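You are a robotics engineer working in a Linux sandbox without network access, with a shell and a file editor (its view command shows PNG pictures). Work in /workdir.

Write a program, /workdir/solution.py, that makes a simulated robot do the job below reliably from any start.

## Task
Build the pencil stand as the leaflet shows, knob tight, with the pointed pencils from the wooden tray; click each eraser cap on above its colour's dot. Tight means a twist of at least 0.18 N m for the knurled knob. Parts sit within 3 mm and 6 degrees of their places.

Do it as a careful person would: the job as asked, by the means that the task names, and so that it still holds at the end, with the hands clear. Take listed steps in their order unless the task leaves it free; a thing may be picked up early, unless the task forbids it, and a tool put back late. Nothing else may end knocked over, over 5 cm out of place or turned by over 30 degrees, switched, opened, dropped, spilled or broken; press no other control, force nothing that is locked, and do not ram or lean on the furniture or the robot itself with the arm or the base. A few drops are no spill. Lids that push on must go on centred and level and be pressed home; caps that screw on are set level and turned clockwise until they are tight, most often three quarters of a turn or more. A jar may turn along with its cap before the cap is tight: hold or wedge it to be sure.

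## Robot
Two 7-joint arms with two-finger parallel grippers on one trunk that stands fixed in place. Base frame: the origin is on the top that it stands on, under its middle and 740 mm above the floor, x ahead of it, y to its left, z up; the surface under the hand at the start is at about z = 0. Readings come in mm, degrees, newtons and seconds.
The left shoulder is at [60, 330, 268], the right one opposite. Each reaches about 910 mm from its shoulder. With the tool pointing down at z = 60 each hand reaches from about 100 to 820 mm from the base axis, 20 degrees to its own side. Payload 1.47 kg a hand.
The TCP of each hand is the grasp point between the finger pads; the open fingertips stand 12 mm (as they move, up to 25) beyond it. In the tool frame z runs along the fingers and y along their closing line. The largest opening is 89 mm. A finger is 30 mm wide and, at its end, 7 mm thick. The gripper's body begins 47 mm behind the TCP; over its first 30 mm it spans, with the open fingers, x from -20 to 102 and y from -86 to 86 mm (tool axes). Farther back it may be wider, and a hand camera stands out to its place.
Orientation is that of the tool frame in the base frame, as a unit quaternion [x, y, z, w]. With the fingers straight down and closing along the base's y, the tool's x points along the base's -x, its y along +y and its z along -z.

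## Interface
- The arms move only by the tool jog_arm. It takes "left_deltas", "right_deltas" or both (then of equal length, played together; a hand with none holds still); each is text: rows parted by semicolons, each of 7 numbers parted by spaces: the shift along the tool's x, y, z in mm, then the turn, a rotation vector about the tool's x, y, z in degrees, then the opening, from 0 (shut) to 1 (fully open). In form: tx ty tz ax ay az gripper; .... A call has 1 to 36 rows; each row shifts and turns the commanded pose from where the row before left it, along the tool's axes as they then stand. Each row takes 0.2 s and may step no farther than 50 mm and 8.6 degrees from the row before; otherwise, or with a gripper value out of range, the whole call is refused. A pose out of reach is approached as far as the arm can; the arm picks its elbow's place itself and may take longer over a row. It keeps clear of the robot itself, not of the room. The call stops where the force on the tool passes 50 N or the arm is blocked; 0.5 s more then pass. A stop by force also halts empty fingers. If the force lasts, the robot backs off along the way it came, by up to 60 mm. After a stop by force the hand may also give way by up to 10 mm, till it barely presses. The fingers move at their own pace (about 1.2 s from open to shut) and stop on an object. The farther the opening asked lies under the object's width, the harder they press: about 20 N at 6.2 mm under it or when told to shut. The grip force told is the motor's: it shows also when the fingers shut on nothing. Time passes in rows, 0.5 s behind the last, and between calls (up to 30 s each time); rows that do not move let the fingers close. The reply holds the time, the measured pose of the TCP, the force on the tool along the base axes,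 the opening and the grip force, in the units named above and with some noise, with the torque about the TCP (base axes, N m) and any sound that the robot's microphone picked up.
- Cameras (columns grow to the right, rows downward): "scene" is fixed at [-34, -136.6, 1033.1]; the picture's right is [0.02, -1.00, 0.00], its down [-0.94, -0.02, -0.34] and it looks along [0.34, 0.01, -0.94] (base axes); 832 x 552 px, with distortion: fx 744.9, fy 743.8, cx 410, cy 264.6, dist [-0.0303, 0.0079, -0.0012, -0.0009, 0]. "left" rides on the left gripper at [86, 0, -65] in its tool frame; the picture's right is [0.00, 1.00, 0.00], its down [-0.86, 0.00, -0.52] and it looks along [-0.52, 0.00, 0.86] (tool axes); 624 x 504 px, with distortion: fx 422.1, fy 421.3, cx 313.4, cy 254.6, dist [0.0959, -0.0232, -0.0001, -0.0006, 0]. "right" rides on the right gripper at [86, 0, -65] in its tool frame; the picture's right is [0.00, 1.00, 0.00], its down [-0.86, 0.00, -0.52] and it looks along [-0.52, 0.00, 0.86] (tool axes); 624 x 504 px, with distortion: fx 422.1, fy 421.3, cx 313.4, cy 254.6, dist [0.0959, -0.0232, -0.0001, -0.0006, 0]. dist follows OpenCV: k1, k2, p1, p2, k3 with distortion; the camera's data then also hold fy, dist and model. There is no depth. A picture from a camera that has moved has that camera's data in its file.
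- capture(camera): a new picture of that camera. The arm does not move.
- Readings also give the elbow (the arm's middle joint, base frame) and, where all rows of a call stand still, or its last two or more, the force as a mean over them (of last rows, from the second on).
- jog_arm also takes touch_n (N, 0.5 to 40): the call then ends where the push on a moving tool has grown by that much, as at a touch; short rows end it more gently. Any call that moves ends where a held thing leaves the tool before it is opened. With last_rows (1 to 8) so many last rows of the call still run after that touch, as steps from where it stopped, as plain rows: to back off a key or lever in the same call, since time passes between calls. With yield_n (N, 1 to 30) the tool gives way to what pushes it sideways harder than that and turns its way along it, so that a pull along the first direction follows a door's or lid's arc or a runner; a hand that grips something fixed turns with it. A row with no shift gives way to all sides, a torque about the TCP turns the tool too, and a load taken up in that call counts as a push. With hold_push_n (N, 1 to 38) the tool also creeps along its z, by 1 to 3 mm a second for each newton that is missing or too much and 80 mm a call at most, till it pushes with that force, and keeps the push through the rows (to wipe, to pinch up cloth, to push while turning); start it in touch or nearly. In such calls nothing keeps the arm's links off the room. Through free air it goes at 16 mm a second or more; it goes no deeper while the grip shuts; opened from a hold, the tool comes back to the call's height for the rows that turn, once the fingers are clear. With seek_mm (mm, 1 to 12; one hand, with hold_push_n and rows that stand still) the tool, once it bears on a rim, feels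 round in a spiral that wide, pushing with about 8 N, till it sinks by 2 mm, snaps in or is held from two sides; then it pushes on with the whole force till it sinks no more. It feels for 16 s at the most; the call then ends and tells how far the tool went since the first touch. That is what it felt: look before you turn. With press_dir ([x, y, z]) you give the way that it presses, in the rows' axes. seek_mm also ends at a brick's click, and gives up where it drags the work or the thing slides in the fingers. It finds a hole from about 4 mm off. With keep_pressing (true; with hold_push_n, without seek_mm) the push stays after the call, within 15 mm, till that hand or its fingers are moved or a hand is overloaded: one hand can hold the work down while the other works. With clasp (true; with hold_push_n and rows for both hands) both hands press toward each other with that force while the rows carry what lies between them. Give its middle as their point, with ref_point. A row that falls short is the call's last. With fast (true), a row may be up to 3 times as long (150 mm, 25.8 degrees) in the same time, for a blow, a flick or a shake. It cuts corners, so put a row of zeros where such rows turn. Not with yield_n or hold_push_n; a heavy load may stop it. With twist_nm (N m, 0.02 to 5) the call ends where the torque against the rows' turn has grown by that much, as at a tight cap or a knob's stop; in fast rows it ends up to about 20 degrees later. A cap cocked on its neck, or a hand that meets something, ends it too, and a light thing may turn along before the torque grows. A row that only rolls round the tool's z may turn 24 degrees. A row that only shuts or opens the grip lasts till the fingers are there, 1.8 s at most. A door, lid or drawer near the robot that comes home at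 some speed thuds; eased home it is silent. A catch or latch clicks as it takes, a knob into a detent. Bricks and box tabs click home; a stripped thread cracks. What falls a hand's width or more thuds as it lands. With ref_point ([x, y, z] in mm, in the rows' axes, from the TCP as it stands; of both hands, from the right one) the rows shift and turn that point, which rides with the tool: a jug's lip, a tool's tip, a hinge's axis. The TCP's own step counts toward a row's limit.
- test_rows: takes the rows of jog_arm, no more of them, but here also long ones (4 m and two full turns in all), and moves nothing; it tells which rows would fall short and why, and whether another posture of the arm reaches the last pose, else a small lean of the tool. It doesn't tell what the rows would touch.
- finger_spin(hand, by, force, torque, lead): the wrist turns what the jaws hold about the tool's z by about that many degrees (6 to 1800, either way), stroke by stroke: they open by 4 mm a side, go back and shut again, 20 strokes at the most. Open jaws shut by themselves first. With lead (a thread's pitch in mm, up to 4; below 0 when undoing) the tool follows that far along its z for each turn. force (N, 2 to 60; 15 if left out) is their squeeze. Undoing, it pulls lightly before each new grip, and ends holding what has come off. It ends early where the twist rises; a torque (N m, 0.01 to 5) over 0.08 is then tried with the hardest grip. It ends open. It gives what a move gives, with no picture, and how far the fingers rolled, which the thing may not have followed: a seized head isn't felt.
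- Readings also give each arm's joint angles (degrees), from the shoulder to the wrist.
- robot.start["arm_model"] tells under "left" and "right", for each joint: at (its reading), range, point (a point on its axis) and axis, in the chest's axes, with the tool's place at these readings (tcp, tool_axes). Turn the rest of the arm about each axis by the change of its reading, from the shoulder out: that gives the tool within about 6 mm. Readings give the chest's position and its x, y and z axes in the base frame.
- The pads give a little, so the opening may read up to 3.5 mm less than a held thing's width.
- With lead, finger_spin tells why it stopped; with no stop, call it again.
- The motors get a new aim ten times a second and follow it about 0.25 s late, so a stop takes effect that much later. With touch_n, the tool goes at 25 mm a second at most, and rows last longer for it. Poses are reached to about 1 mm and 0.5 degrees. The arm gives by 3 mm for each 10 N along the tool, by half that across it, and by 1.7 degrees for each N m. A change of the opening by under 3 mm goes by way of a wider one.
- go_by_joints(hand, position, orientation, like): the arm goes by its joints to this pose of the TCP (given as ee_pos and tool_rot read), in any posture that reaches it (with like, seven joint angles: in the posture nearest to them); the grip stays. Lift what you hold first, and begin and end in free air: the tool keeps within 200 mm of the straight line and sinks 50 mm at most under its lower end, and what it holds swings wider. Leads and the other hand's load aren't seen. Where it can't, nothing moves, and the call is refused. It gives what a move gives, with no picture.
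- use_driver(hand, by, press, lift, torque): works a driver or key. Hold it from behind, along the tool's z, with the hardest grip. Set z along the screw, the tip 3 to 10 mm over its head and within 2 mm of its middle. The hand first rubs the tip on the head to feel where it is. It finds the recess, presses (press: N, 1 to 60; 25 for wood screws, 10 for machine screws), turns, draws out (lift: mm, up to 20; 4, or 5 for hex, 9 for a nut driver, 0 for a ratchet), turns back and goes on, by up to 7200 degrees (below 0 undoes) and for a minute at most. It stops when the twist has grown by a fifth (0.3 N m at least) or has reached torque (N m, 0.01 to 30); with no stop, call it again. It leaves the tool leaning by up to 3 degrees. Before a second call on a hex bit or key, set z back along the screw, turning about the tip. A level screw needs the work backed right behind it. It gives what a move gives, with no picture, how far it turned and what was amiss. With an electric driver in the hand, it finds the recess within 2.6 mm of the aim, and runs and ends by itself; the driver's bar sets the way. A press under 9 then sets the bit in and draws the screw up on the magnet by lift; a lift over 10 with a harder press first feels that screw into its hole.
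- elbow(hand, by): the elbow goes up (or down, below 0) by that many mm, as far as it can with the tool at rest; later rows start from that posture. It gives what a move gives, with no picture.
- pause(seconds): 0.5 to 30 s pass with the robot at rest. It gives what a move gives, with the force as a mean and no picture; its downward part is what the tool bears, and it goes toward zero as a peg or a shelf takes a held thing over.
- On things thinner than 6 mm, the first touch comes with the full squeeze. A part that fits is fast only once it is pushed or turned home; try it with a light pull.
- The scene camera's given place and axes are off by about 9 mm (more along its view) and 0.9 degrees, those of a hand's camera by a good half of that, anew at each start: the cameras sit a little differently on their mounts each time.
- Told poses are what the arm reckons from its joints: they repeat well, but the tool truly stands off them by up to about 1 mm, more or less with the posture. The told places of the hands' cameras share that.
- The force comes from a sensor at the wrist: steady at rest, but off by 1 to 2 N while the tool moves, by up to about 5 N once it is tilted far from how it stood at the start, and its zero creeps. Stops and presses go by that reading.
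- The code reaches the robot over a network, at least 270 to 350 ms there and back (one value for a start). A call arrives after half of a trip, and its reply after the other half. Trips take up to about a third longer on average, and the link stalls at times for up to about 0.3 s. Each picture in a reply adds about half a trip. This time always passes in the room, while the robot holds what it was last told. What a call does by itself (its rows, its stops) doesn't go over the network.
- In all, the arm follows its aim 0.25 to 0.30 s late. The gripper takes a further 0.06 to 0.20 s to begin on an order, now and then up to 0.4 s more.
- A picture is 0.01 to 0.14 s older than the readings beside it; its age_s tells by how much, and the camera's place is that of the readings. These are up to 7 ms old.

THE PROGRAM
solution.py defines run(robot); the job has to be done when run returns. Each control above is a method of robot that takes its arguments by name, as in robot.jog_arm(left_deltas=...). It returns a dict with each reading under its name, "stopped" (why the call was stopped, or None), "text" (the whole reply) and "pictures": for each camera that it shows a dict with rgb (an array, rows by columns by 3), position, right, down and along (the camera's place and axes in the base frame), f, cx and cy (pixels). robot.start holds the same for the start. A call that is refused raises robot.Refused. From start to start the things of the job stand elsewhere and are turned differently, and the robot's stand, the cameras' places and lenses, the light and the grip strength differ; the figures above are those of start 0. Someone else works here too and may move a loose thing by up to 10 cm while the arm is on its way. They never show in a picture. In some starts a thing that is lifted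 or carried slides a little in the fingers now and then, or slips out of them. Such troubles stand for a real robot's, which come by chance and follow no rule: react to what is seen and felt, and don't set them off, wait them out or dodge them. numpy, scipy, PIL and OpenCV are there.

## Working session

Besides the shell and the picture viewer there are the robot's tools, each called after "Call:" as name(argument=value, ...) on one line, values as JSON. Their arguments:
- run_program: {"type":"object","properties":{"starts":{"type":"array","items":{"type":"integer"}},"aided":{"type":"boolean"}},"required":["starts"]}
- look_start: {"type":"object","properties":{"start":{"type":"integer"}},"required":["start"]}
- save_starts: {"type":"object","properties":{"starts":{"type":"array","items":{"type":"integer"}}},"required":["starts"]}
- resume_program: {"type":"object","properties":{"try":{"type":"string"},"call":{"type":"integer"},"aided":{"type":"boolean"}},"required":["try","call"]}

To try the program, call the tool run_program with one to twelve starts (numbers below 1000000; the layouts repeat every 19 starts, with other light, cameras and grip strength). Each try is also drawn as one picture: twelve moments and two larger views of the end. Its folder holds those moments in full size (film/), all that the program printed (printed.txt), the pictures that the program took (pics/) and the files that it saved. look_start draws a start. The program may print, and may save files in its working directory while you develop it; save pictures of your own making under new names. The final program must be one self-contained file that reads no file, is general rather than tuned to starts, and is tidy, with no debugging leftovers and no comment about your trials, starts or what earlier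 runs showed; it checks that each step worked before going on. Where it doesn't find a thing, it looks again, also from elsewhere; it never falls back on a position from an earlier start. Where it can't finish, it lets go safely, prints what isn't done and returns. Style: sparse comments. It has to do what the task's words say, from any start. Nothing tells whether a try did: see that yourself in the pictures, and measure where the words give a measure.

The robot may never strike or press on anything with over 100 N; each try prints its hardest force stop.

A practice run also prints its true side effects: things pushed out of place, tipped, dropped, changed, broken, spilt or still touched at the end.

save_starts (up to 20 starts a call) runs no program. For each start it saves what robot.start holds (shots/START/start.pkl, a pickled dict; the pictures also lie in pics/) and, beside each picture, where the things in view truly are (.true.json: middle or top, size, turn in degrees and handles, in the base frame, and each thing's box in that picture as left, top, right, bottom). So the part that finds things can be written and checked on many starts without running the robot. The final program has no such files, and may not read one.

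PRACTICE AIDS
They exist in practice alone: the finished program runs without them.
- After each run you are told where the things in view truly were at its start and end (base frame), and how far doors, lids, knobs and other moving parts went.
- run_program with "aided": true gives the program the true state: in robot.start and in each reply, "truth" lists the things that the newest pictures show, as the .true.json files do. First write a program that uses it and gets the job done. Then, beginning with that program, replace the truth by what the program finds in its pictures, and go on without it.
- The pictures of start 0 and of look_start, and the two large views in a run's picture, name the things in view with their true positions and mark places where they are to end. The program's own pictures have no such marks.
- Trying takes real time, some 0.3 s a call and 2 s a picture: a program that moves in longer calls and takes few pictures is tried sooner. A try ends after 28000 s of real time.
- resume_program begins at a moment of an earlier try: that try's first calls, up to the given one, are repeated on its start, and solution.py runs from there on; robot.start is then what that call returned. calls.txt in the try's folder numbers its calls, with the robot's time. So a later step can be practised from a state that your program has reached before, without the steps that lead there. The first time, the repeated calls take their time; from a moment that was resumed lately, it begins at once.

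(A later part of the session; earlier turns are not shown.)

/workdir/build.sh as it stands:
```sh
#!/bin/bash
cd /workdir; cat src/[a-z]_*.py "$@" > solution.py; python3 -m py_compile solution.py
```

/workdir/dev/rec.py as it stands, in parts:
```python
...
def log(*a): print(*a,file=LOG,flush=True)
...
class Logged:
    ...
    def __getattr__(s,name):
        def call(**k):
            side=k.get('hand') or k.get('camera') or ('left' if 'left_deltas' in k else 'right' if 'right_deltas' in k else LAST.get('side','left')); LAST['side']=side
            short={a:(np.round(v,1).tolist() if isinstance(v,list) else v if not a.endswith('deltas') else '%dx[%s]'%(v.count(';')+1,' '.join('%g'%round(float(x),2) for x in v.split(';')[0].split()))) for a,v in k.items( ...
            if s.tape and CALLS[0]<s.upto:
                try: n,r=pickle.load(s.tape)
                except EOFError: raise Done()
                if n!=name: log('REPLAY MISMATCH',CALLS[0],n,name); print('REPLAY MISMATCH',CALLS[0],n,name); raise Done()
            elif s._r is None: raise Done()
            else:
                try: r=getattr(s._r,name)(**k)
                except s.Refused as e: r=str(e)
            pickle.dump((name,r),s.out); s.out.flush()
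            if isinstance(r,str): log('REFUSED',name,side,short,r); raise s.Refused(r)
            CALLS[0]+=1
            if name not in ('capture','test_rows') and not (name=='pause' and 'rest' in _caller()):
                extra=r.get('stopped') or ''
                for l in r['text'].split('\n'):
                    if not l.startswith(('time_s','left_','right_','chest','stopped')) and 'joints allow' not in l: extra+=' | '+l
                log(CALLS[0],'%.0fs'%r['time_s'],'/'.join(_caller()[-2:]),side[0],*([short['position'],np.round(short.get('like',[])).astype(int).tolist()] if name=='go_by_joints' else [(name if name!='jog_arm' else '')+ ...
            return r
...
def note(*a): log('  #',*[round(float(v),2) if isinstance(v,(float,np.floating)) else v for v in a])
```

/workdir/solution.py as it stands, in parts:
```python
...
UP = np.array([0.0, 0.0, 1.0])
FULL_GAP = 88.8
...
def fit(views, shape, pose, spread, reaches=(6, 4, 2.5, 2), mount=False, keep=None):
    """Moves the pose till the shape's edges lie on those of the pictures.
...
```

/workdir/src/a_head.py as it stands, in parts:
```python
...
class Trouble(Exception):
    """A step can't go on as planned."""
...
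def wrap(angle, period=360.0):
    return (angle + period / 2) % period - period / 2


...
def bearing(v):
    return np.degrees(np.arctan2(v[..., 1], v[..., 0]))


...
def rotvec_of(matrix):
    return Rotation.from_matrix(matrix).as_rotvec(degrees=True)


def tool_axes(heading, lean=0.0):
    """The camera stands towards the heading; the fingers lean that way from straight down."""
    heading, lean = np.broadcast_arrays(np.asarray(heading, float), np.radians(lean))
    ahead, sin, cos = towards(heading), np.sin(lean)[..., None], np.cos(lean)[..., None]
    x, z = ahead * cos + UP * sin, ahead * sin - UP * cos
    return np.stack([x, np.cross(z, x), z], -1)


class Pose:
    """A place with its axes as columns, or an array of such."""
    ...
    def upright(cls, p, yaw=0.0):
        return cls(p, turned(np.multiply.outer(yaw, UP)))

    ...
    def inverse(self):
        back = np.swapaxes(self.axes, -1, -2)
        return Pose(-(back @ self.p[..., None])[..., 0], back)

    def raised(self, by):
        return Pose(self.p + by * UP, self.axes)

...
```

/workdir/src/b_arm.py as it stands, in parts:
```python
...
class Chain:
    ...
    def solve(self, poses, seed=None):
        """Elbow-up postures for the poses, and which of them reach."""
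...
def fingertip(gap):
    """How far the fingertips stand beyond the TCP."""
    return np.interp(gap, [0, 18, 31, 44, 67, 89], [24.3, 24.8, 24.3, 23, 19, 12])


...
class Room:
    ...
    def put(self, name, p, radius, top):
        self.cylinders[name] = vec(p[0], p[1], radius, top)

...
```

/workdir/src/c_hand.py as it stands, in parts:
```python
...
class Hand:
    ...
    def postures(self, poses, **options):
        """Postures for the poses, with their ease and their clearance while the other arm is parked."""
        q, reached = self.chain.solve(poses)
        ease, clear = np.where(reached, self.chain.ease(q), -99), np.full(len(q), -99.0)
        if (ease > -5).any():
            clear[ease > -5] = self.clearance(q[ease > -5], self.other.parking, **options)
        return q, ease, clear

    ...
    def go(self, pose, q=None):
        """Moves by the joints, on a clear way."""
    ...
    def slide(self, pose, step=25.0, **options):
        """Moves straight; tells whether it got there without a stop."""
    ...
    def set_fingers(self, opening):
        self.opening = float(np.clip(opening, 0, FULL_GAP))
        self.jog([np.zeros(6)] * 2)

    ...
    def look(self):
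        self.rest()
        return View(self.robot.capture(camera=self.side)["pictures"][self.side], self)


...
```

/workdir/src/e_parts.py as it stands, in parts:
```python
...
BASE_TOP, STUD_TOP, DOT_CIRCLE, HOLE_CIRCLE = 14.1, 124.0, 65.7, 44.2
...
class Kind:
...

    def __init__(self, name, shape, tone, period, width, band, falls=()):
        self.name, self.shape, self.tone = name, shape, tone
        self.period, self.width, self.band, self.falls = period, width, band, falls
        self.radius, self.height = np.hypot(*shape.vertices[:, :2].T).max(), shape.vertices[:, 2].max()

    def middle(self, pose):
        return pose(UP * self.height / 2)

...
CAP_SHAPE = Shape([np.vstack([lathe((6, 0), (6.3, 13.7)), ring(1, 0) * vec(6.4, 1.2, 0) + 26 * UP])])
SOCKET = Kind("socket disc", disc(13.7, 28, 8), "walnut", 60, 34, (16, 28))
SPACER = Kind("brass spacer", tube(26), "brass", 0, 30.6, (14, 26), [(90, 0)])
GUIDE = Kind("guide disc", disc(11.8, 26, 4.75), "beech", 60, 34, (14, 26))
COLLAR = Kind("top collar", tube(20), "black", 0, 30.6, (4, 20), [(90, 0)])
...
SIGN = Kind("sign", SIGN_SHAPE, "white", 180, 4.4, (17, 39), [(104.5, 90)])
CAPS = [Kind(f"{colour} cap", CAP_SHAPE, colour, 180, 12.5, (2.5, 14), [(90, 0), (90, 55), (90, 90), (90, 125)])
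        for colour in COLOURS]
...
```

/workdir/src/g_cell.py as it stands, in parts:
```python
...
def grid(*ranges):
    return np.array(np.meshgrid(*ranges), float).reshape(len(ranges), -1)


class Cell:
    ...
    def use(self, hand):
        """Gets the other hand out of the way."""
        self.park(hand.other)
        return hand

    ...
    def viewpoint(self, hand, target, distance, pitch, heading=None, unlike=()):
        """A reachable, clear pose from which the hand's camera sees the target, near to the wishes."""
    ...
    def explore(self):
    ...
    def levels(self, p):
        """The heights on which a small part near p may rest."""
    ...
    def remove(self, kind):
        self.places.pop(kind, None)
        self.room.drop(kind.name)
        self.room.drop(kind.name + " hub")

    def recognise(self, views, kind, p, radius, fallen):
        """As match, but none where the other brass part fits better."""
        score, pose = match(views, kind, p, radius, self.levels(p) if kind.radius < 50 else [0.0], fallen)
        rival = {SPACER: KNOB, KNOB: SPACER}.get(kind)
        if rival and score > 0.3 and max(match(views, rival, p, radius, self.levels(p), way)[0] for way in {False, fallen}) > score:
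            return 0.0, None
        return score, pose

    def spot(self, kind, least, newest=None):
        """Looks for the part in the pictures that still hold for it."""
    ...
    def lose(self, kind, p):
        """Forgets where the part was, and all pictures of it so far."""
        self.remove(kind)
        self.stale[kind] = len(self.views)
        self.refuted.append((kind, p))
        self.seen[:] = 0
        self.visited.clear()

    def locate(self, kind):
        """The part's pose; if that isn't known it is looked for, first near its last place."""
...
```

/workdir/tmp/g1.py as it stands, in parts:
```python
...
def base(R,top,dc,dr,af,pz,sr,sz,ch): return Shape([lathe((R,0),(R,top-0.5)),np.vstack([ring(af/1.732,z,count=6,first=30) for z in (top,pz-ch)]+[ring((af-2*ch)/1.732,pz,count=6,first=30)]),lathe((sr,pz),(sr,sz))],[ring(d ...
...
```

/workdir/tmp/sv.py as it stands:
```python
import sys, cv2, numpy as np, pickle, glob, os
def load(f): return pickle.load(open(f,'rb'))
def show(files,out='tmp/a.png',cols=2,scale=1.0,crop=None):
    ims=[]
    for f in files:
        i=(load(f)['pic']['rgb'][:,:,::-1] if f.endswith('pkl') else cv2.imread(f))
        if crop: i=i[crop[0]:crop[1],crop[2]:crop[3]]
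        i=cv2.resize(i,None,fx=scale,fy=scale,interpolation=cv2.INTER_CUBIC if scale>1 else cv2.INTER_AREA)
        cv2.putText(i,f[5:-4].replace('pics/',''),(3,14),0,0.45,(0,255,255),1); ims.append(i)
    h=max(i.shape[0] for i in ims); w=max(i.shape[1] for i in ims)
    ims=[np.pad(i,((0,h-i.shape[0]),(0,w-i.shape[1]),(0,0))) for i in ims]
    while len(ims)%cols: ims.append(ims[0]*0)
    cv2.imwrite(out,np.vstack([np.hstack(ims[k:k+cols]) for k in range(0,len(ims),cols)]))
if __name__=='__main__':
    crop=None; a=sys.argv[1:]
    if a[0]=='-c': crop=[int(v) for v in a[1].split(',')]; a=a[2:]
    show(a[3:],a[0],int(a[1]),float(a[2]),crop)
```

View /workdir/tmp/a.png

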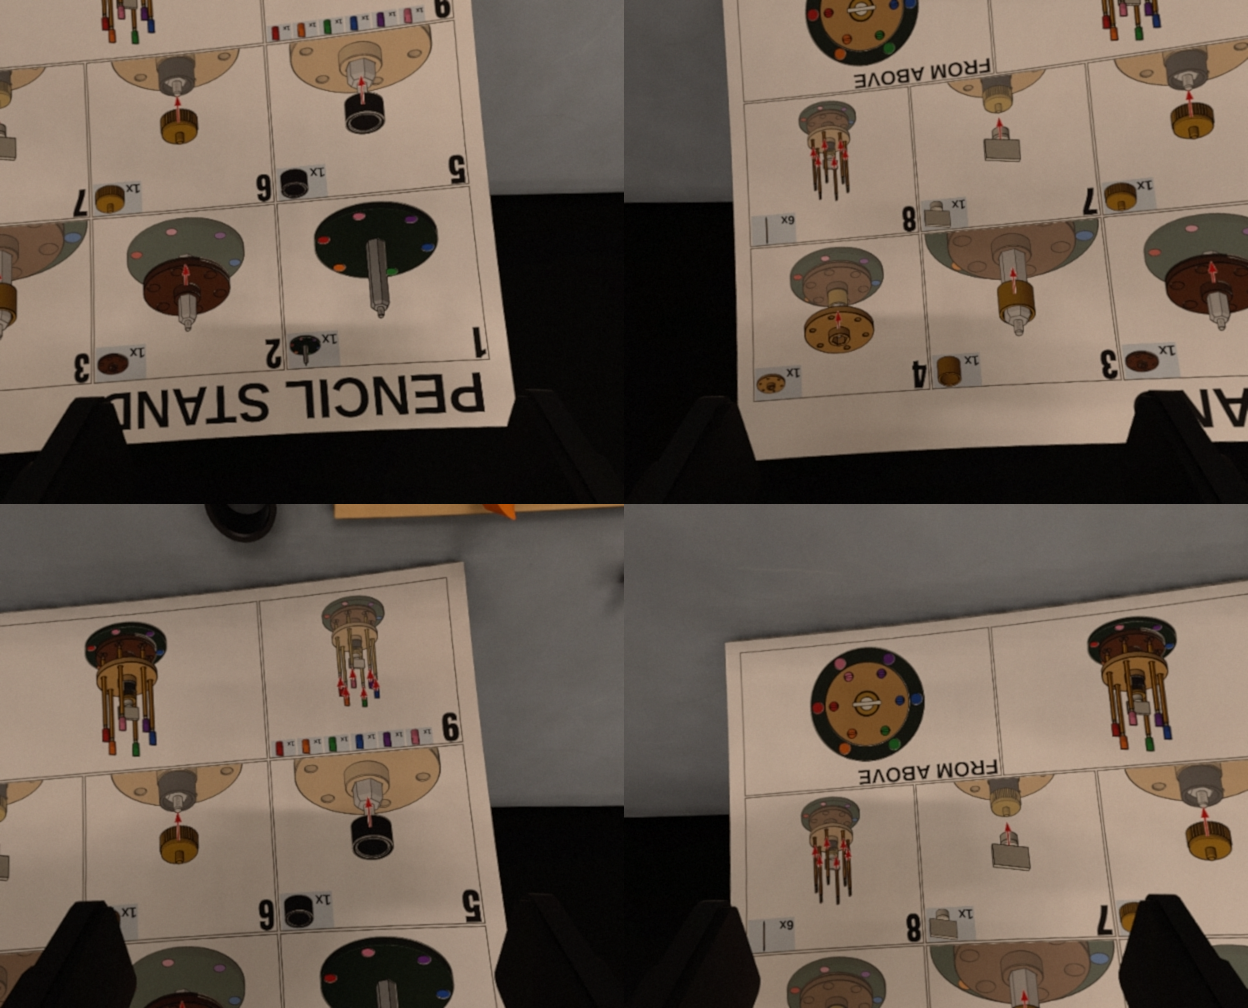

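```bash
cd /workdir && cat > src/h_grip.py <<'E'


# ---------------------------------------------------------------- taking parts

HOVER = 58.0


def grasps(kind, pose, floor):
    """Tool poses for gripping the part, how wide it is there, and a cost for each pose."""
    low, high = kind.band
    point = pose(UP * (low + high) / 2)
    if pose.tilt < 20:
        width, depth = kind.width, (high - low) / 2
        turn, lean, aside, shy = grid(np.arange(0, 360, 180 if kind is SIGN else 15), kind.leans, (0, -7, 7), (0, 0.45))
        heading, cost = pose.yaw + turn, np.abs(lean - kind.leans[0]) / 2
        if kind in CAPS:
            cost += np.abs(wrap(turn - 90, 180)) / 15
    else:
        width, depth = 2 * kind.radius, min(point[2] - floor - 1.5, 7)
        turn, lean, aside, shy = grid((0, 180), (-35, -25, -12, 0, 12, 25, 35, 45, 55), (0, -4, 4), (0,))
        heading, cost = bearing(pose.axes[:, 2]) + turn, 0 * lean
    sin, cos, depth = np.abs(np.sin(np.radians(lean))), np.cos(np.radians(lean)), depth * (1 - shy)
    inward = np.clip(0.45 * depth / (sin + 1e-6), 4.5, 15) + aside
    beyond = (depth - inward * sin) / cos
    local = np.c_[(inward - 15) * np.where(lean < 0, -1, 1), 0 * lean, fingertip(width) - beyond]
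    tools = Pose(point, tool_axes(heading, lean)) * Pose(-local)
    good = (inward > 4) & (beyond > 0.5)
    return tools[good], width, (cost + np.abs(aside) + 25 * shy)[good]


class Plan:
    """How a hand takes a part, and the pose in which it is to end."""

    def __init__(self, cost, hand, tool, width, opening, goal):
        self.cost, self.hand, self.tool, self.width, self.opening, self.goal = cost, hand, tool, width, opening, goal


class Picker(Cell):
    """Finds, takes and carries parts."""

    def rate(self, hand, tools, rise, **options):
        """A cost for the hand's standing at each pose and that far above it; infinite where it can't."""
        _, first, same = np.unique(np.round(np.c_[tools.p, 50 * tools.axes.reshape(-1, 9)]), axis=0,
                                   return_index=True, return_inverse=True)
        q, ease, clear = hand.postures(tools[first], **options)
        good = (ease > 0) & (clear > 0)
        if good.any():
            above, reached = hand.chain.solve(tools[first][good].raised(rise), q[good])
            ease[good] = np.where(reached, np.minimum(ease[good], hand.chain.ease(above)), -99)
        cost = np.maximum(20 - ease, 0) / 2 + 2 * np.maximum(6 - clear, 0) ** 1.5 + np.maximum(15 - clear, 0) / 3
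        return np.where((ease > 0) & (clear > 0), cost + np.abs(q[:, 6]) / 60 + np.abs(q[:, 4]) / 15, np.inf)[same.ravel()]

    def choose(self, kind, pose, target, hands):
        floor = max(z for z in self.levels(pose.p) if z < kind.middle(pose)[2])
        tools, width, costs = grasps(kind, pose, floor)
        best = None
        for hand in hands:
            options = dict(skip=[kind.name, kind.name + " hub", "unseen"], floor=floor)
            rates = [self.rate(hand, tools, HOVER, gap=width + spare, **options) + extra for spare, extra in ((15, 0), (7, 6))]
            picks = costs + np.min(rates, 0)
            order = [k for k in np.argsort(picks)[:60] if np.isfinite(picks[k])]
            if not order:
                continue
            goals, extra = target.poses(hand)
            i, j = grid(order, range(len(extra))).astype(int)
            ends = (goals[j] * (pose.inverse() * tools[i])).raised(target.early)
            total = picks[i] + extra[j] + self.rate(hand, ends, target.rise, gap=width + 8, skip=target.skip) + 4 * hand.parked
            k = total.argmin()
            if total[k] < (best.cost if best else np.inf):
                opening = width + (15 if rates[0][i[k]] <= rates[1][i[k]] else 7)
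                best = Plan(total[k], hand, tools[i[k]], width, opening, goals[j[k]])
        return best

    def sight(self, view, kind, near, radius):
        """The part's pose if the picture shows it near the expected one."""
        first = near.tilt > 20
        for fallen in (first, not first):
            score, pose = self.recognise([view], kind, kind.middle(near), radius, fallen)
            note("sight", kind.name, fallen, score, pose and pose.p)
            if score > 0.42:
                return pose
        return None

    def refine(self, views, kind, pose):
        spin = 8 if kind.period or pose.tilt > 20 else 0
        pose, support = fit(views, kind.shape, pose, (3, 3, 0.4 * len(views) ** 2, 0, 0, spin), reaches=(6, 3, 2))
        note("refined", kind.name, pose.p, pose.yaw, pose.tilt, support)
        return pose if support > 0.3 else None

    def approach(self, kind, target):
        """Brings a hand over the part, looking at it from two sides; gives the plan and the part's pose."""
        hands = self.hands
        for _ in range(5):
            pose = self.locate(kind)
            plan = self.choose(kind, pose, target, hands) or self.choose(kind, pose, target, self.hands)
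            if not plan:
                return None, pose
            hand, heading = plan.hand, bearing(plan.tool.axes[:, 1]) + 90
            hands = [hand]
            self.use(hand).go(*self.viewpoint(hand, kind.middle(pose), 170 + 1.5 * kind.radius, 42, unlike=[plan.tool]))
            hand.set_fingers(plan.opening if kind.radius < 12 else FULL_GAP)
            views = [hand.look()]
            self.views.append(views[0])
            seen = self.sight(views[0], kind, pose, 14)
            if seen:
                pose = self.refine(views, kind, seen) or seen
                self.put(kind, pose)
                plan = self.choose(kind, pose, target, hands)
                if not plan:
                    continue
                hand.opening = plan.opening
                hand.go(plan.tool.raised(HOVER))
                hand.set_fingers(plan.opening)
                views.append(hand.look())
                self.views.append(views[1])
                exact = self.refine(views, kind, pose)
                if exact and np.linalg.norm(exact.p - pose.p) < 5:
                    self.put(kind, exact)
                    turn = wrap(exact.yaw - pose.yaw) if pose.tilt < 20 else wrap(bearing(exact.axes[:, 2]) - bearing(pose.axes[:, 2]))
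                    plan.tool = Pose.upright(exact.p, turn) * Pose(-pose.p) * plan.tool
                    return plan, exact
            self.lose(kind, pose.p)
            self.stale[kind] -= 1
            self.spot(kind, 0.5)
        raise Trouble(f"the {kind.name} wasn't found again")

    def grip(self, plan, kind, pose):
        """Goes down from above the part and closes on it; tells whether the hand holds it."""
        hand = plan.hand
        clear = max(kind.height if pose.tilt < 20 else 0, 12) + 4
        if hand.slide(plan.tool.raised(clear)) and hand.slide(plan.tool, step=3, touch_n=5):
            hand.set_fingers(0)
            note("gripped", hand.gap, plan.width, hand.now.p - plan.tool.p)
            if -4.5 < hand.gap - plan.width < 1.5:
                hand.holding = kind
                hand.held = Pose((hand.now.inverse() * pose).p * (1, 0, 1), (plan.tool.inverse() * pose).axes)
                self.remove(kind)
                self.in_hand(hand)
                return True
            hand.set_fingers(plan.opening)
        hand.slide(plan.tool.raised(HOVER))
        return False

    def in_hand(self, hand):
        view, kind = hand.look(), hand.holding
        pose, support = fit([view], kind.shape, hand.now * hand.held, (3, 1, 3, 1, 4, 1 if kind.period else 0),
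                            reaches=(10, 5, 2.5, 2), frame=hand.now.axes)
        held = hand.now.inverse() * pose
        note("in hand", held.p - hand.held.p, rotvec_of(held.axes @ hand.held.axes.T), support, hand.gap)
        return view

    def take(self, kind, target):
        for _ in range(4):
            plan, pose = self.approach(kind, target)
            if not plan:
                raise Trouble(f"no hand can take the {kind.name}")
            if self.grip(plan, kind, pose):
                plan.hand.slide(plan.tool.raised(HOVER))
                return plan
        raise Trouble(f"the {kind.name} couldn't be gripped")
E
cat > src/j_job.py <<'E'


# ---------------------------------------------------------------- the job

class Seat:
    """A place on the stand. A part is brought to rise above it, and let go early by that much."""

    def __init__(self, cell, place, spins, rise, early=0.0, skip=()):
        self.cell, self.place, self.spins, self.rise, self.early = cell, place, np.array(spins, float), rise, early
        self.skip = ["unseen", "base", "discs", *skip]

    def poses(self, hand):
        return (hand.base or self.cell.base) * Pose.upright(np.tile(self.place, (len(self.spins), 1)), self.spins), 0 * self.spins


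class Builder(Picker):
    def thread(self, kind, z, early=0.0):
        seat = Seat(self, z * UP, np.arange(0, 360, kind.period or 15), STUD_TOP + 25 - z, early, ["post"])
        plan = self.take(kind, seat)
        hand = plan.hand
        tool = plan.goal * hand.held.inverse()
        hand.go(tool.raised(seat.rise))
        self.in_hand(hand)
        hand.slide(tool.raised(STUD_TOP + 3 - z))
        hand.slide(tool.raised(early - 3), step=3, touch_n=6)
        note("lowered", (hand.now * hand.held).p - plan.goal.p)
        self.in_hand(hand)
        return plan

    def release(self, plan, rise):
        hand = plan.hand
        hand.set_fingers(plan.width + 8)
        hand.holding = None
        hand.slide(hand.aim.raised(rise))
        hand.look()
E
python3 - <<'E'
import re
s=open('/workdir/src/e_parts.py').read()
s=s.replace('''def __init__(self, name, shape, tone, period, width, band, falls=()):
        self.name, self.shape, self.tone = name, shape, tone
        self.period, self.width, self.band, self.falls = period, width, band, falls''','''def __init__(self, name, shape, tone, period, width, band, falls=(), leans=(0, -20, 20)):
        self.name, self.shape, self.tone = name, shape, tone
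        self.period, self.width, self.band, self.falls, self.leans = period, width, band, falls, leans''')
s=s.replace('''"walnut", 60, 34, (16, 28))''','''"walnut", 60, 34, (16, 28), leans=(-35,))''')
s=s.replace('''"brass", 0, 30.6, (14, 26), [(90, 0)])''','''"brass", 0, 30.6, (15, 26), [(90, 0)], (0, -25))''')
open('/workdir/src/e_parts.py','w').write(s)
E
cat > dev/t1.py <<'E'

def truth(tag,*names):
    for t in LAST.get('truth') or []:
        if any(n in t['name'] for n in names): log('   TRUE',tag,t['name'],t['centre'],t['yaw'],t['tilt'])
def run(robot):
    robot=Logged(robot)
    try:
        job=Builder(robot); job.explore()
        log('EXPLORED',CALLS[0])
        for kind,z in ((SOCKET,14.1),(SPACER,42),(GUIDE,68),(COLLAR,94)):
            plan=job.thread(kind,z)
            job.release(plan,STUD_TOP+15-z); truth('end',kind.name)
            if kind.radius>50: job.room.put('discs',job.base.p,57,z+14)
    except Exception:
        traceback.print_exc(file=LOG); traceback.print_exc()
E
./build.sh dev/rec.py dev/t1.py && echo ok
```

```text
ok
```

Call:
run_program(starts=[0], aided=true)

```text
start 0: the program ran to its end; ended at 326 s after 185 calls; force stops 0; side effects: none; picture: runs/010_start0/film.png
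truly, at the start (base frame, mm): socket disc middle [285.0, 70.0, 14.0], turned -90.0 degrees; brass spacer middle [513.0, 287.0, 13.0], turned 114.0 degrees; guide disc middle [285.0, 210.0, 13.0], turned -90.0 degrees; top collar middle [482.0, -28.0, 10.0], turned -11.0 degrees; pointed pencil middle [325.0, -241.0, 35.0], turned 168.0 degrees; pointed pencil middle [320.0, -272.0, 35.0], turned -12.0 degrees; pointed pencil middle [306.0, -335.0, 35.0], turned 168.0 degrees; pointed pencil middle [298.0, -366.0, 35.0], turned 168.0 degrees; pointed pencil middle [286.0, -429.0, 34.0], turned -12.0 degrees; pointed pencil middle [275.0, -459.0, 35.0], turned 168.0 degrees; knurled knob middle [394.0, 180.0, 13.0], turned 48.0 degrees; small sign middle [119.0, 205.0, 20.0], turned -41.0 degrees; eraser cap middle [528.0, 176.0, 13.0], turned 4.0 degrees; eraser cap middle [479.0, 80.0, 23.0], turned 52.0 degrees; eraser cap middle [388.0, 272.0, 13.0], turned 38.0 degrees; eraser cap middle [365.0, 24.0, 13.0], turned 30.0 degrees
truly, at the end (base frame, mm): socket disc middle [320.0, -95.0, 28.0], turned -90.0 degrees; brass spacer middle [320.0, -96.0, 55.0], turned 53.0 degrees; guide disc middle [320.0, -95.0, 81.0], turned -90.0 degrees; top collar middle [321.0, -95.0, 104.0], turned -25.0 degrees; pointed pencil middle [325.0, -241.0, 35.0], turned 168.0 degrees; pointed pencil middle [320.0, -272.0, 35.0], turned -12.0 degrees; pointed pencil middle [306.0, -335.0, 35.0], turned 168.0 degrees; pointed pencil middle [298.0, -366.0, 35.0], turned 168.0 degrees; pointed pencil middle [286.0, -429.0, 34.0], turned -12.0 degrees; knurled knob middle [394.0, 180.0, 13.0], turned 48.0 degrees; small sign middle [119.0, 205.0, 20.0], turned -41.0 degrees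; eraser cap middle [528.0, 176.0, 13.0], turned 4.0 degrees; eraser cap middle [479.0, 80.0, 23.0], turned 52.0 degrees; eraser cap middle [388.0, 272.0, 13.0], turned 38.0 degrees; eraser cap middle [365.0, 24.0, 13.0], turned 30.0 degrees; eraser cap middle [194.0, 101.0, 13.0], turned -139.0 degrees
```

```bash
cd /workdir && cut -c1-230 runs/010_start0/log.txt | sed -n '1,400p' | grep -v "view [0-9]" | head -220
```

```text
1 3s park/go r [379.3, -483.4, 369.9] [17, -31, -29, 118, -18, 87, -92] -> [379.4, -484.1, 370.0] F [-0.2, -0.1, 0.1] Tz 0.0 gap 88.8 
2 5s park/go r [228.0, -659.8, 398.0] [-42, -22, -15, 111, -9, 89, -46] -> [227.4, -659.5, 398.4] F [0.0, 0.2, 0.5] Tz -0.01 gap 88.8 
3 7s park/go r [-9.6, -723.9, 400.0] [-100, -14, 0, 103, 0, 91, 0] -> [-10.0, -724.1, 400.0] F [-0.3, -0.4, 0.2] Tz 0.0 gap 88.8 
4 9s survey/go l [383.6, 94.9, 345.0] [28, 9, 0, 86, 12, 113, -156] -> [383.7, 95.0, 344.7] F [1.5, -0.4, -1.9] Tz -0.03 gap 88.8 
7 14s survey/go l [208.3, -126.5, 345.0] [70, 8, 0, 86, 5, 94, -152] -> [209.4, -125.9, 344.9] F [0.4, -0.1, -0.6] Tz 0.0 gap 88.8 
10 18s survey/go l [295.1, 6.4, 345.0] [43, 23, 0, 72, 18, 130, -155] -> [294.7, 6.5, 344.8] F [2.4, -1.4, -2.7] Tz -0.05 gap 88.8 
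13 22s park/go l [459.5, 307.1, 356.2] [-6, 11, 2, 83, 12, 116, -103] -> [459.4, 307.6, 355.9] F [1.3, -0.7, -1.7] Tz -0.12 gap 88.8 
14 25s park/go l [326.7, 629.0, 374.6] [-53, -1, 1, 93, 6, 104, -52] -> [327.3, 629.3, 374.6] F [0.2, -0.2, 0.1] Tz 0.0 gap 88.8 
15 27s park/go l [-9.5, 723.9, 400.0] [-100, -14, 0, 103, 0, 91, 0] -> [-9.8, 723.7, 400.3] F [-0.2, 0.1, 0.4] Tz 0.01 gap 88.8 
16 30s survey/go r [273.1, -613.5, 363.8] [-42, -17, -2, 112, -14, 94, 42] -> [273.8, -613.0, 363.6] F [0.0, -0.3, 0.3] Tz -0.04 gap 88.8 
17 32s survey/go r [376.3, -375.0, 345.8] [14, -20, -1, 120, -27, 98, 83] -> [375.9, -374.4, 345.5] F [0.3, -0.1, 0.1] Tz -0.07 gap 88.8 
18 34s survey/go r [302.5, -153.7, 345.0] [69, -23, 0, 129, -40, 102, 124] -> [302.0, -153.8, 345.7] F [0.1, -0.1, 0.1] Tz 0.0 gap 88.8 
21 38s survey/go r [279.3, -57.7, 285.5] [60, -36, 2, 144, -19, 61, 62] -> [279.2, -57.3, 286.0] F [-0.1, -0.2, 0.2] Tz 0.04 gap 88.8 
22 40s survey/go r [294.9, -6.4, 345.0] [54, -48, 0, 159, 0, 21, 0] -> [294.8, -6.6, 345.0] F [-0.2, -0.1, 0.0] Tz 0.06 gap 88.8 
25 45s park/go r [474.0, -310.2, 359.8] [2, -36, 0, 140, 0, 44, 0] -> [473.8, -310.3, 360.0] F [-0.1, 0.3, 0.0] Tz 0.03 gap 88.8 
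26 48s park/go r [333.6, -640.6, 377.5] [-49, -25, 0, 122, 0, 67, 0] -> [334.5, -639.6, 377.6] F [0.1, 0.2, 0.1] Tz 0.0 gap 88.8 
27 50s park/go r [-9.6, -723.9, 400.0] [-100, -14, 0, 103, 0, 91, 0] -> [-10.2, -723.5, 400.0] F [-0.1, 0.2, 0.2] Tz -0.01 gap 88.8 
28 52s survey/go l [349.6, 674.7, 365.9] [-48, -18, -2, 117, 0, 65, 0] -> [350.6, 674.5, 366.2] F [0.0, -0.1, 0.3] Tz 0.0 gap 88.8 
29 54s survey/go l [540.0, 330.0, 345.0] [0, -22, 0, 132, 0, 39, 0] -> [539.9, 330.6, 345.2] F [-0.6, 0.1, 1.4] Tz 0.0 gap 88.8 
32 59s look_at/go l [480.5, 82.2, 248.7] [30, -8, 0, 127, 0, 45, -67] -> [480.1, 82.5, 248.5] F [-0.8, 0.3, 0.8] Tz 0.01 gap 88.8 
33 61s look_at/go l [290.1, -86.8, 153.2] [61, 6, 0, 122, 0, 52, -134] -> [289.8, -86.6, 153.3] F [0.3, 0.0, -0.1] Tz 0.01 gap 88.8 
36 65s look_at/go l [346.8, -73.3, 168.8] [44, 9, 0, 118, 34, 58, -111] -> [347.4, -72.9, 168.1] F [0.2, -0.6, -0.4] Tz -0.05 gap 88.8 
39 70s look_at/go l [364.9, -166.5, 137.5] [59, 44, 0, 66, 0, 89, -1] -> [365.0, -166.1, 137.7] F [1.0, 0.0, -0.9] Tz 0.02 gap 88.8 
42 74s look_at/go l [367.5, -84.3, 215.9] [56, 8, 0, 110, -8, 60, 75] -> [367.2, -83.8, 216.0] F [0.2, -0.1, 0.6] Tz 0.01 gap 88.8 
45 79s look_at/go l [337.5, -46.1, 147.9] [52, 3, 0, 129, 8, 44, 121] -> [337.3, -46.6, 148.2] F [0.1, -0.1, 0.2] Tz 0.0 gap 88.8 
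  # calibrated left [ 0.2   0.89  3.    0.66  0.   -0.01  0.29] [320.31 -95.03   0.  ] 90.09 0.93
48 83s park/go l [534.8, 303.8, 247.3] [3, -2, -2, 116, 5, 62, 81] -> [534.6, 304.2, 247.2] F [-0.1, -0.3, 0.1] Tz 0.01 gap 88.8 
49 86s park/go l [362.4, 667.2, 350.7] [-48, -6, -1, 104, 3, 81, 40] -> [362.3, 667.1, 351.1] F [0.1, -0.2, -0.1] Tz 0.0 gap 88.8 
50 88s park/go l [-9.5, 723.9, 450.0] [-100, -10, 0, 91, 0, 99, 0] -> [-9.5, 723.3, 450.4] F [0.1, 0.1, 0.0] Tz -0.01 gap 88.8 
51 89s park/go l [-9.5, 723.9, 400.0] [-100, -14, 0, 103, 0, 91, 0] -> [-9.6, 723.9, 399.8] F [0.1, 0.3, 0.2] Tz -0.01 gap 88.8 
52 91s look_at/go r [292.1, -646.6, 316.6] [-52, -17, -2, 119, 0, 77, 48] -> [293.3, -645.6, 316.6] F [-0.1, -0.2, 0.2] Tz -0.01 gap 88.8 
53 94s look_at/go r [423.4, -377.6, 232.0] [-6, -20, -1, 136, 0, 64, 96] -> [423.0, -378.6, 231.8] F [0.1, 0.0, 0.0] Tz -0.01 gap 88.8 
54 96s look_at/go r [311.2, -129.1, 151.1] [39, -23, 0, 153, 0, 50, 144] -> [310.2, -129.6, 151.1] F [0.1, -0.2, 0.1] Tz -0.01 gap 88.8 
57 99s look_at/go r [292.6, -79.0, 216.7] [64, -24, 0, 145, -31, 65, 109] -> [292.1, -79.4, 216.8] F [0.3, -0.2, -0.1] Tz 0.02 gap 88.8 
58 101s look_at/go r [292.6, -79.0, 166.7] [63, -19, 0, 150, -34, 56, 114] -> [292.7, -80.1, 167.4] F [0.1, 0.0, 0.2] Tz 0.02 gap 88.8 
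61 106s look_at/go r [377.9, -37.4, 135.5] [43, 14, 0, 114, -1, 71, -2] -> [378.3, -38.3, 135.7] F [0.1, 0.1, 0.1] Tz -0.05 gap 88.8 
64 110s look_at/go r [308.7, -51.7, 213.8] [45, -20, 0, 141, 8, 56, -64] -> [308.7, -51.8, 214.3] F [-0.1, 0.0, 0.0] Tz 0.0 gap 88.8 
67 114s look_at/go r [268.7, -95.0, 145.8] [51, -28, 0, 159, -8, 45, -124] -> [269.1, -94.8, 145.9] F [-0.1, -0.1, -0.1] Tz 0.0 gap 88.8 
  # calibrated right [-1.16 -7.7   6.15  0.73  0.36  0.49  0.25] [320.73 -95.23   0.  ] 90.4 0.95
  # tray 6 0.51 [ 301.75 -350.68    0.  ] -11.98
  # spot socket disc 4 0.71 (array([285.48,  69.88,  14.  ]), 0.0)
  # spot brass spacer 72 0.85 (array([514.07, 287.95,  13.  ]), 0.0)
  # spot guide disc 6 0.82 (array([285.65, 210.05,  13.  ]), 0.0)
  # spot top collar 49 0.73 (array([484.03, -26.78,  10.  ]), 0.0)
  # spot knob 71 0.82 (array([393.63, 180.03,  12.5 ]), 0.0)
  # spot sign 75 0.63 (array([119.62, 203.93,  19.4 ]), 0.0)
  # spot red cap 6 0.85 (array([529.69, 176.  ,  13.  ]), 0.0)
  # spot orange cap 65 0.72 (array([479.53,  80.02,  23.  ]), 0.0)
  # spot green cap 12 0.88 (array([387.6 , 272.01,  13.  ]), 0.0)
  # spot blue cap 4 0.91 (array([365.47,  23.87,  13.  ]), 0.0)
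  # spot purple cap 2 0.41 (array([194.89,  99.29,  13.  ]), 0.0)
  # spot pink cap 5 0.67 (array([181.66, 246.06,  13.  ]), 0.0)
EXPLORED 69
70 136s approach/go r [221.8, 33.1, 155.2] [68, -13, 0, 146, -11, 39, -134] -> [221.3, 33.7, 155.5] F [-0.2, -0.2, 0.2] Tz 0.02 gap 88.8 
71 138s approach/set_fingers r {2x[0 0 0 0 0 0 1]} -> [222.2, 33.5, 155.6] F [-0.1, -0.2, 0.1] Tz 0.01 gap 88.8 
  # sight socket disc False 0.76 [286.19  70.59   0.  ]
  # refined socket disc [286.24  70.21  -0.69] 30.26 0.0 0.87
74 143s approach/go r [287.7, 72.8, 101.6] [60, 36, 0, 88, 0, 91, 0] -> [288.1, 73.3, 101.7] F [0.4, -0.1, 0.2] Tz -0.09 gap 88.8 
75 145s approach/set_fingers r {2x[0 0 0 0 0 0 0.55]} -> [288.1, 73.3, 101.8] F [0.4, -0.3, 0.0] Tz -0.1 gap 48.8 
  # refined socket disc [285.45  70.    -0.03] 30.49 0.0 0.64
78 148s grip/slide r {2x[7.03 -0.3 10.55 -0.06 0 -0.09 0.55]} -> [287.0, 72.8, 76.3] F [0.3, 0.1, 0.2] Tz -0.07 gap 48.8 
79 151s grip/slide r {11x[1.67 0 2.38 -0 0 -0 0.55], touch_n: 5} -> [287.1, 72.6, 43.4] F [0.3, -0.1, 0.1] Tz -0.08 gap 48.8 
80 153s grip/set_fingers r {2x[0 0 0 0 0 0 0]} -> [287.1, 72.7, 43.8] F [-0.1, 0.0, 0.3] Tz -0.04 gap 34.0 
  # gripped 34.0 34 [ 0.16  0.07 -0.43]
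  # in hand [-0.03 -0.35  0.07] [-0.27  0.11 -0.11] 0.58 34.0
83 156s take/slide r {3x[-11.09 -0 -15.84 -0 0 -0 0]} -> [287.5, 72.2, 101.8] F [0.2, -0.1, -1.0] Tz -0.08 gap 34.0 
84 159s thread/go r [322.3, -92.5, 242.8] [48, 6, 0, 108, -8, 101, -12] -> [322.2, -91.7, 242.5] F [-0.1, -0.3, -1.1] Tz -0.05 gap 34.0 
85 161s thread/go r [322.3, -92.5, 192.8] [47, 8, 0, 113, -7, 93, -11] -> [322.1, -92.4, 193.5] F [0.2, 0.2, -0.8] Tz -0.06 gap 34.0 
  # in hand [-0.21 -0.5   0.31] [ 0.01  0.11 -0.02] 0.66 34.0
88 164s thread/slide r {1x[12.62 0 18.02 0 0 0 0]} -> [322.7, -92.0, 171.7] F [0.4, 0.0, -0.6] Tz -0.08 gap 34.0 
89 172s thread/slide r {36x[1.7 0 2.43 0 0 0 0], touch_n: 6} -> [322.2, -92.4, 64.9] F [0.2, 0.0, -0.6] Tz -0.06 gap 34.0 
90 173s thread/slide r {3x[1.7 0 2.43 0 0 0 0], touch_n: 6} -> [322.1, -92.2, 57.8] F [0.1, -0.4, 0.3] Tz -0.06 gap 34.0 stopped in row 3 (right hand): the force on the tool changed by as much as was asked; the commanded pose now 
  # lowered [-0.21  0.33 -0.14]
  # in hand [-0.11 -0.44  0.03] [-0.07  0.01 -0.1 ] 0.45 34.0
93 177s release/set_fingers r {2x[0 0 0 0 0 0 0.47]} -> [322.1, -92.2, 57.8] F [0.3, -0.3, -0.2] Tz -0.08 gap 42.2 
94 178s release/slide r {5x[-14.32 -0.03 -20.47 0 0 0 0.47]} -> [322.5, -91.6, 182.6] F [0.2, -0.1, -0.1] Tz -0.07 gap 42.2 
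   TRUE end socket disc [320.0, -95.0, 28.0] -90.0 0
97 182s park/go r [440.8, -363.0, 248.3] [-2, 2, 0, 110, -5, 91, -7] -> [440.8, -363.5, 248.9] F [0.1, 0.0, 0.0] Tz -0.04 gap 42.2 
98 185s park/go r [302.8, -645.6, 321.7] [-51, -6, 0, 106, -2, 91, -4] -> [302.4, -645.4, 322.1] F [0.1, 0.0, 0.0] Tz -0.01 gap 42.2 
99 187s park/go r [-9.6, -723.9, 400.0] [-100, -14, 0, 103, 0, 91, 0] -> [-10.1, -724.0, 400.8] F [0.0, 0.0, -0.3] Tz 0.0 gap 42.2 
100 188s approach/go l [-9.8, 723.8, 450.1] [-102, -11, 1, 91, 0, 99, 0] -> [-9.6, 723.5, 450.2] F [-0.1, -0.1, 0.0] Tz 0.0 gap 88.8 
101 191s approach/go l [249.3, 576.0, 472.4] [-52, -25, 0, 100, 0, 105, 39] -> [248.7, 576.8, 472.4] F [0.1, 0.0, -0.2] Tz -0.01 gap 88.8 
102 193s approach/go l [514.1, 320.4, 158.7] [-3, 2, 0, 126, 14, 52, 78] -> [513.4, 320.3, 157.8] F [-0.2, -0.2, 0.1] Tz 0.01 gap 88.8 
103 195s approach/go l [514.1, 320.4, 108.7] [-3, 8, 0, 129, 15, 45, 76] -> [514.0, 320.8, 108.4] F [-0.1, 0.2, 0.4] Tz 0.02 gap 88.8 
104 196s approach/set_fingers l {2x[0 0 0 0 0 0 1]} -> [513.9, 320.1, 108.4] F [-0.3, 0.1, 0.0] Tz 0.02 gap 88.8 
  # sight brass spacer False 0.72 [513.29 287.18   0.  ]
  # refined brass spacer [513.67 288.18   0.43] 0.0 0.0 0.92
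107 200s approach/go l [513.7, 288.2, 97.7] [5, 8, 0, 130, 0, 41, 5] -> [514.0, 288.1, 97.8] F [-0.2, 0.1, -0.3] Tz -0.01 gap 88.8 
108 202s approach/set_fingers l {2x[0 0 0 0 0 0 0.51]} -> [514.1, 288.1, 97.8] F [-0.1, 0.2, -0.1] Tz -0.01 gap 45.5 
  # refined brass spacer [513.56 287.72   0.07] 0.0 0.0 0.88
111 205s grip/slide l {2x[-0.06 0.23 14.18 0 0 0 0.51]} -> [513.3, 287.5, 69.2] F [-0.4, 0.0, -0.1] Tz 0.0 gap 45.5 
112 208s grip/slide l {10x[0 0 3 0 0 0 0.51], touch_n: 5} -> [513.6, 287.6, 39.2] F [0.1, 0.1, -0.1] Tz 0.01 gap 45.5 
113 210s grip/set_fingers l {2x[0 0 0 0 0 0 0]} -> [513.7, 287.6, 39.6] F [0.1, 0.1, 0.2] Tz 0.01 gap 30.4 
  # gripped 30.4 30.6 [ 0.14 -0.12  0.21]
  # in hand [ 0.2   0.25 -0.65] [-0.37  0.7   0.  ] 0.89 30.4
116 213s take/slide l {3x[0 0 -19.33 0 0 0 0]} -> [513.2, 287.7, 97.7] F [0.1, 0.1, -0.8] Tz 0.01 gap 30.4 
117 216s thread/go l [320.3, -95.1, 238.5] [58, 5, 0, 109, 0, 66, -1] -> [320.7, -94.4, 238.2] F [0.0, 0.1, -1.0] Tz 0.0 gap 30.4 
118 218s thread/go l [320.3, -95.1, 188.5] [58, 8, 0, 114, 0, 58, -1] -> [320.3, -95.3, 188.9] F [0.0, 0.1, -0.8] Tz 0.0 gap 30.4 
  # in hand [ 0.21  0.05 -1.78] [ 0.06 -6.   -0.  ] 0.7 30.4
121 221s thread/slide l {1x[0 0 22 0 0 0 0]} -> [320.1, -95.2, 167.1] F [0.3, 0.0, -0.7] Tz 0.01 gap 30.4 
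122 228s thread/slide l {30x[0 0 2.93 0 0 0 0], touch_n: 6} -> [320.5, -95.8, 81.2] F [-0.2, 0.1, 2.4] Tz 0.01 gap 30.0 
  # lowered [ 0.08 -0.85 -0.33]
  # in hand [ 2.29  0.18 -3.  ] [-0.16 -4.23 -0.  ] 0.41 30.0
125 231s release/set_fingers l {2x[0 0 0 0 0 0 0.43]} -> [320.4, -95.1, 79.7] F [0.1, 0.1, 0.0] Tz 0.0 gap 38.3 
126 233s release/slide l {4x[0 0 -24.25 0 0 0 0.43]} -> [320.5, -95.1, 176.5] F [0.0, 0.1, -0.4] Tz 0.01 gap 38.3 
   TRUE end brass spacer [320.0, -96.0, 55.0] 53.0 0
129 238s park/go l [537.9, 282.7, 254.2] [5, 1, 1, 111, 0, 68, -1] -> [538.4, 281.5, 253.4] F [0.1, 0.1, 0.0] Tz -0.01 gap 38.3 
130 240s park/go l [364.1, 658.2, 329.8] [-48, -6, 0, 107, 0, 79, 0] -> [363.4, 657.8, 330.3] F [-0.1, 0.4, -0.2] Tz 0.01 gap 38.3 
131 242s park/go l [-9.5, 723.9, 400.0] [-100, -14, 0, 103, 0, 91, 0] -> [-10.1, 722.3, 400.0] F [0.1, 0.2, -0.2] Tz 0.02 gap 38.3 
132 245s approach/go r [390.7, -671.2, 332.8] [-46, -1, -2, 100, 4, 80, 27] -> [390.0, -671.0, 333.4] F [-0.1, 0.0, 0.1] Tz 0.01 gap 42.2 
133 248s approach/go r [591.9, -260.5, 249.6] [5, 12, -1, 98, 8, 70, 54] -> [591.8, -261.3, 248.9] F [0.2, -0.1, -0.1] Tz 0.0 gap 42.2 
134 250s approach/go r [349.3, 173.3, 154.2] [56, 26, 0, 96, 12, 60, 80] -> [350.7, 172.8, 153.8] F [0.0, -0.2, -0.1] Tz -0.02 gap 42.2 
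135 253s approach/set_fingers r {2x[0 0 0 0 0 0 1]} -> [349.4, 172.9, 154.7] F [0.1, -0.2, -0.2] Tz 0.0 gap 88.8 
  # sight guide disc False 0.9 [286.35 209.53   0.  ]
  # refined guide disc [285.61 210.03  -1.3 ] 30.38 0.0 0.9
138 257s approach/go r [285.6, 210.0, 94.7] [67, 30, 0, 98, 0, 51, 22] -> [286.1, 209.8, 94.5] F [0.1, -0.2, 0.0] Tz 0.0 gap 88.8 
139 259s approach/set_fingers r {2x[0 0 0 0 0 0 0.55]} -> [286.1, 209.7, 94.4] F [0.2, 0.0, 0.1] Tz 0.0 gap 48.8 
  # refined guide disc [285.55 210.08  -1.23] 30.37 0.0 0.9
142 262s grip/slide r {2x[-0 -0.04 13.97 0 0 0.01 0.55]} -> [286.1, 210.5, 66.9] F [0.2, 0.1, -0.2] Tz 0.0 gap 48.8 
143 265s grip/slide r {10x[0 0 3 0 0 0 0.55], touch_n: 5} -> [285.9, 210.5, 36.7] F [0.1, -0.2, 0.1] Tz -0.01 gap 48.8 
144 267s grip/set_fingers r {2x[0 0 0 0 0 0 0]} -> [285.8, 210.4, 36.6] F [0.0, -0.6, 0.8] Tz 0.01 gap 32.7 
  # gripped 32.7 34 [ 0.25  0.32 -0.17]
  # in hand [ 0.17 -0.53 -0.49] [-0.15 -0.26 -0.31] 0.75 32.7
147 270s take/slide r {3x[0 0 -19.33 0 0 0 0]} -> [285.9, 210.0, 95.1] F [0.2, -0.1, -1.0] Tz 0.01 gap 32.7 
148 273s thread/go r [321.1, -94.9, 186.8] [42, -20, 0, 144, 0, 56, -3] -> [321.1, -95.2, 187.0] F [0.2, -0.1, -1.2] Tz 0.0 gap 32.7 
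  # in hand [ 0.27 -0.55 -0.34] [-0.11  0.03 -0.28] 0.77 32.7
151 275s thread/slide r {1x[0 0 22 0 0 0 0]} -> [321.2, -95.0, 164.3] F [0.2, 0.0, -1.2] Tz -0.01 gap 32.7 
152 281s thread/slide r {21x[0 0 2.95 0 0 0 0], touch_n: 6} -> [320.9, -95.1, 105.2] F [-0.1, -0.4, 0.4] Tz 0.0 gap 32.7 stopped in row 21 (right hand): the force on the tool changed by as much as was asked; the commanded pose now
  # lowered [-0.09 -0.18 -0.63]
  # in hand [ 0.14 -0.53 -0.6 ] [-0.19 -0.43 -0.36] 0.66 32.7
155 284s release/set_fingers r {2x[0 0 0 0 0 0 0.47]} -> [320.9, -95.1, 105.1] F [0.0, -0.3, 0.1] Tz 0.01 gap 42.2 
156 285s release/slide r {3x[0.04 0.02 -23.67 0 0 0 0.47]} -> [320.9, -94.9, 175.9] F [0.1, -0.2, -0.2] Tz 0.0 gap 42.2 
   TRUE end guide disc [320.0, -95.0, 81.0] -90.0 0
159 290s approach/go r [507.0, -49.7, 105.7] [28, 22, 0, 110, 13, 53, 65] -> [507.1, -50.0, 104.6] F [0.3, -0.2, -0.3] Tz 0.01 gap 42.2 
160 292s approach/set_fingers r {2x[0 0 0 0 0 0 1]} -> [507.1, -49.8, 105.3] F [0.0, -0.3, -0.1] Tz -0.01 gap 88.8 
  # sight top collar False 0.86 [483.83 -28.81   0.  ]
  # refined top collar [483.79 -28.53  -0.3 ] 0.0 0.0 0.91
163 296s approach/go r [483.8, -28.5, 136.0] [35, 15, 0, 113, 0, 51, -25] -> [483.2, -28.5, 136.6] F [0.1, -0.1, -0.2] Tz 0.0 gap 88.8 
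164 298s approach/go r [483.8, -28.5, 86.0] [35, 20, 0, 116, 0, 44, -25] -> [483.7, -28.2, 85.6] F [-0.2, -0.1, -0.4] Tz 0.0 gap 88.8 
165 300s approach/set_fingers r {2x[0 0 0 0 0 0 0.51]} -> [483.6, -28.1, 85.7] F [0.3, -0.2, -0.3] Tz 0.01 gap 45.5 
  # refined top collar [483.05 -28.53  -0.29] 0.0 0.0 0.5
168 303s grip/slide r {2x[-0.19 -0.32 16.99 0 0 0 0.51]} -> [482.9, -28.5, 51.7] F [0.1, 0.0, -0.3] Tz -0.01 gap 45.5 
169 306s grip/slide r {9x[-0 -0 2.67 0 0 0 0.51], touch_n: 5} -> [483.0, -28.6, 27.8] F [0.3, 0.1, -0.4] Tz -0.01 gap 45.5 
170 307s grip/set_fingers r {2x[0 0 0 0 0 0 0]} -> [482.8, -28.3, 27.8] F [0.0, -0.1, 0.0] Tz -0.01 gap 29.7 
  # gripped 29.7 30.6 [-0.25  0.23 -0.23]
  # in hand [ 0.44 -0.43 -0.44] [ 0.12  0.49 -0.  ] 0.48 29.7
173 311s take/slide r {3x[-0 -0 -19.33 0 0 0 0]} -> [483.2, -28.2, 85.3] F [0.3, -0.2, -0.5] Tz -0.01 gap 29.7 
174 312s thread/go r [320.7, -95.2, 227.1] [42, -23, 0, 140, 0, 63, -3] -> [320.5, -95.6, 226.7] F [0.0, -0.1, -0.5] Tz 0.0 gap 29.7 
175 314s thread/go r [320.7, -95.2, 177.1] [42, -19, 0, 145, 0, 54, -3] -> [321.0, -94.9, 177.1] F [0.2, 0.0, -0.1] Tz 0.0 gap 29.7 
  # in hand [-0.12 -0.44 -0.14] [ 0.26 -0.18  0.  ] 0.64 29.7
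178 317s thread/slide r {1x[0 0 22 0 0 0 0]} -> [320.5, -95.7, 154.8] F [0.1, 0.1, -0.4] Tz 0.0 gap 29.7 
179 320s thread/slide r {12x[0 0 3 0 0 0 0], touch_n: 6} -> [321.2, -95.1, 122.1] F [-0.1, -0.2, 0.6] Tz 0.0 gap 29.7 stopped in row 12 (right hand): the force on the tool changed by as much as was asked; the commanded pose now li
  # lowered [0.49 0.19 0.01]
  # in hand [ 3.64 -0.6  -2.39] [-0.82  4.4   0.  ] 0.53 29.7
182 323s release/set_fingers r {2x[0 0 0 0 0 0 0.43]} -> [321.2, -95.1, 122.0] F [0.2, 0.0, 0.0] Tz 0.0 gap 38.9 
183 325s release/slide r {2x[0.06 -0.02 -22.5 0 0 0 0.43]} -> [321.0, -94.9, 167.3] F [0.3, 0.1, -0.3] Tz 0.0 gap 38.9 
   TRUE end top collar [321.0, -95.0, 104.0] -25.0 0
```

View /workdir/runs/010_start0/film.png

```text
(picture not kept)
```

```bash
cd /workdir && cat >> dev/rec.py <<'E'
class _P(pickle.Pickler):
    def persistent_id(s,o):
        if isinstance(o,Logged): return ('robot',)
        if isinstance(o,Kind): return ('kind',o.name)
        if isinstance(o,type) and globals().get(o.__name__) is o: return ('class',o.__name__)
def checkpoint(job,name):
    keep=[v.layers for v in job.views]
    for v in job.views: v.layers={}
    with open('cp_%s.pkl'%name,'wb') as f: _P(f).dump(job)
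    for v,l in zip(job.views,keep): v.layers=l
    log('CHECKPOINT',name,CALLS[0])
def restore(robot,path):
    class U(pickle.Unpickler):
        def persistent_load(s,i):
            return robot if i[0]=='robot' else globals()[i[1]] if i[0]=='class' else [k for k in PARTS+[PENCIL] if k.name==i[1]][0]
    return U(open(path,'rb')).load()
def truth(tag,*names):
    for t in LAST.get('truth') or []:
        if any(n in t['name'] for n in names): log('   TRUE',tag,t['name'],t['centre'],t['yaw'],t['tilt'])
E
sed -i "s/extra=r.get('stopped') or ''/extra=(r.get('stopped') or '').replace('the force on the tool changed by as much as was asked','TOUCH').split('; the commanded pose')[0]/" dev/rec.py
cat runs/010_start0/calls.txt | sed -n '1,3p;183,187p' | cut -c1-200; ls runs/010_start0/ | grep in_hand | tr '\n' ' '; python3 tmp/sv.py tmp/a.png 4 0.62 runs/010_start0/v_*in_hand.pkl
```

```text
1 2.9 s go_by_joints
2 5.0 s go_by_joints
3 7.2 s go_by_joints
183 324.6 s jog_arm
184 325.9 s pause
185 326.1 s capture
v_019_in_hand.pkl v_020_in_hand.pkl v_021_in_hand.pkl v_025_in_hand.pkl v_026_in_hand.pkl v_027_in_hand.pkl v_031_in_hand.pkl v_032_in_hand.pkl v_033_in_hand.pkl v_037_in_hand.pkl v_038_in_hand.pkl v_039_in_hand.pkl 
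```

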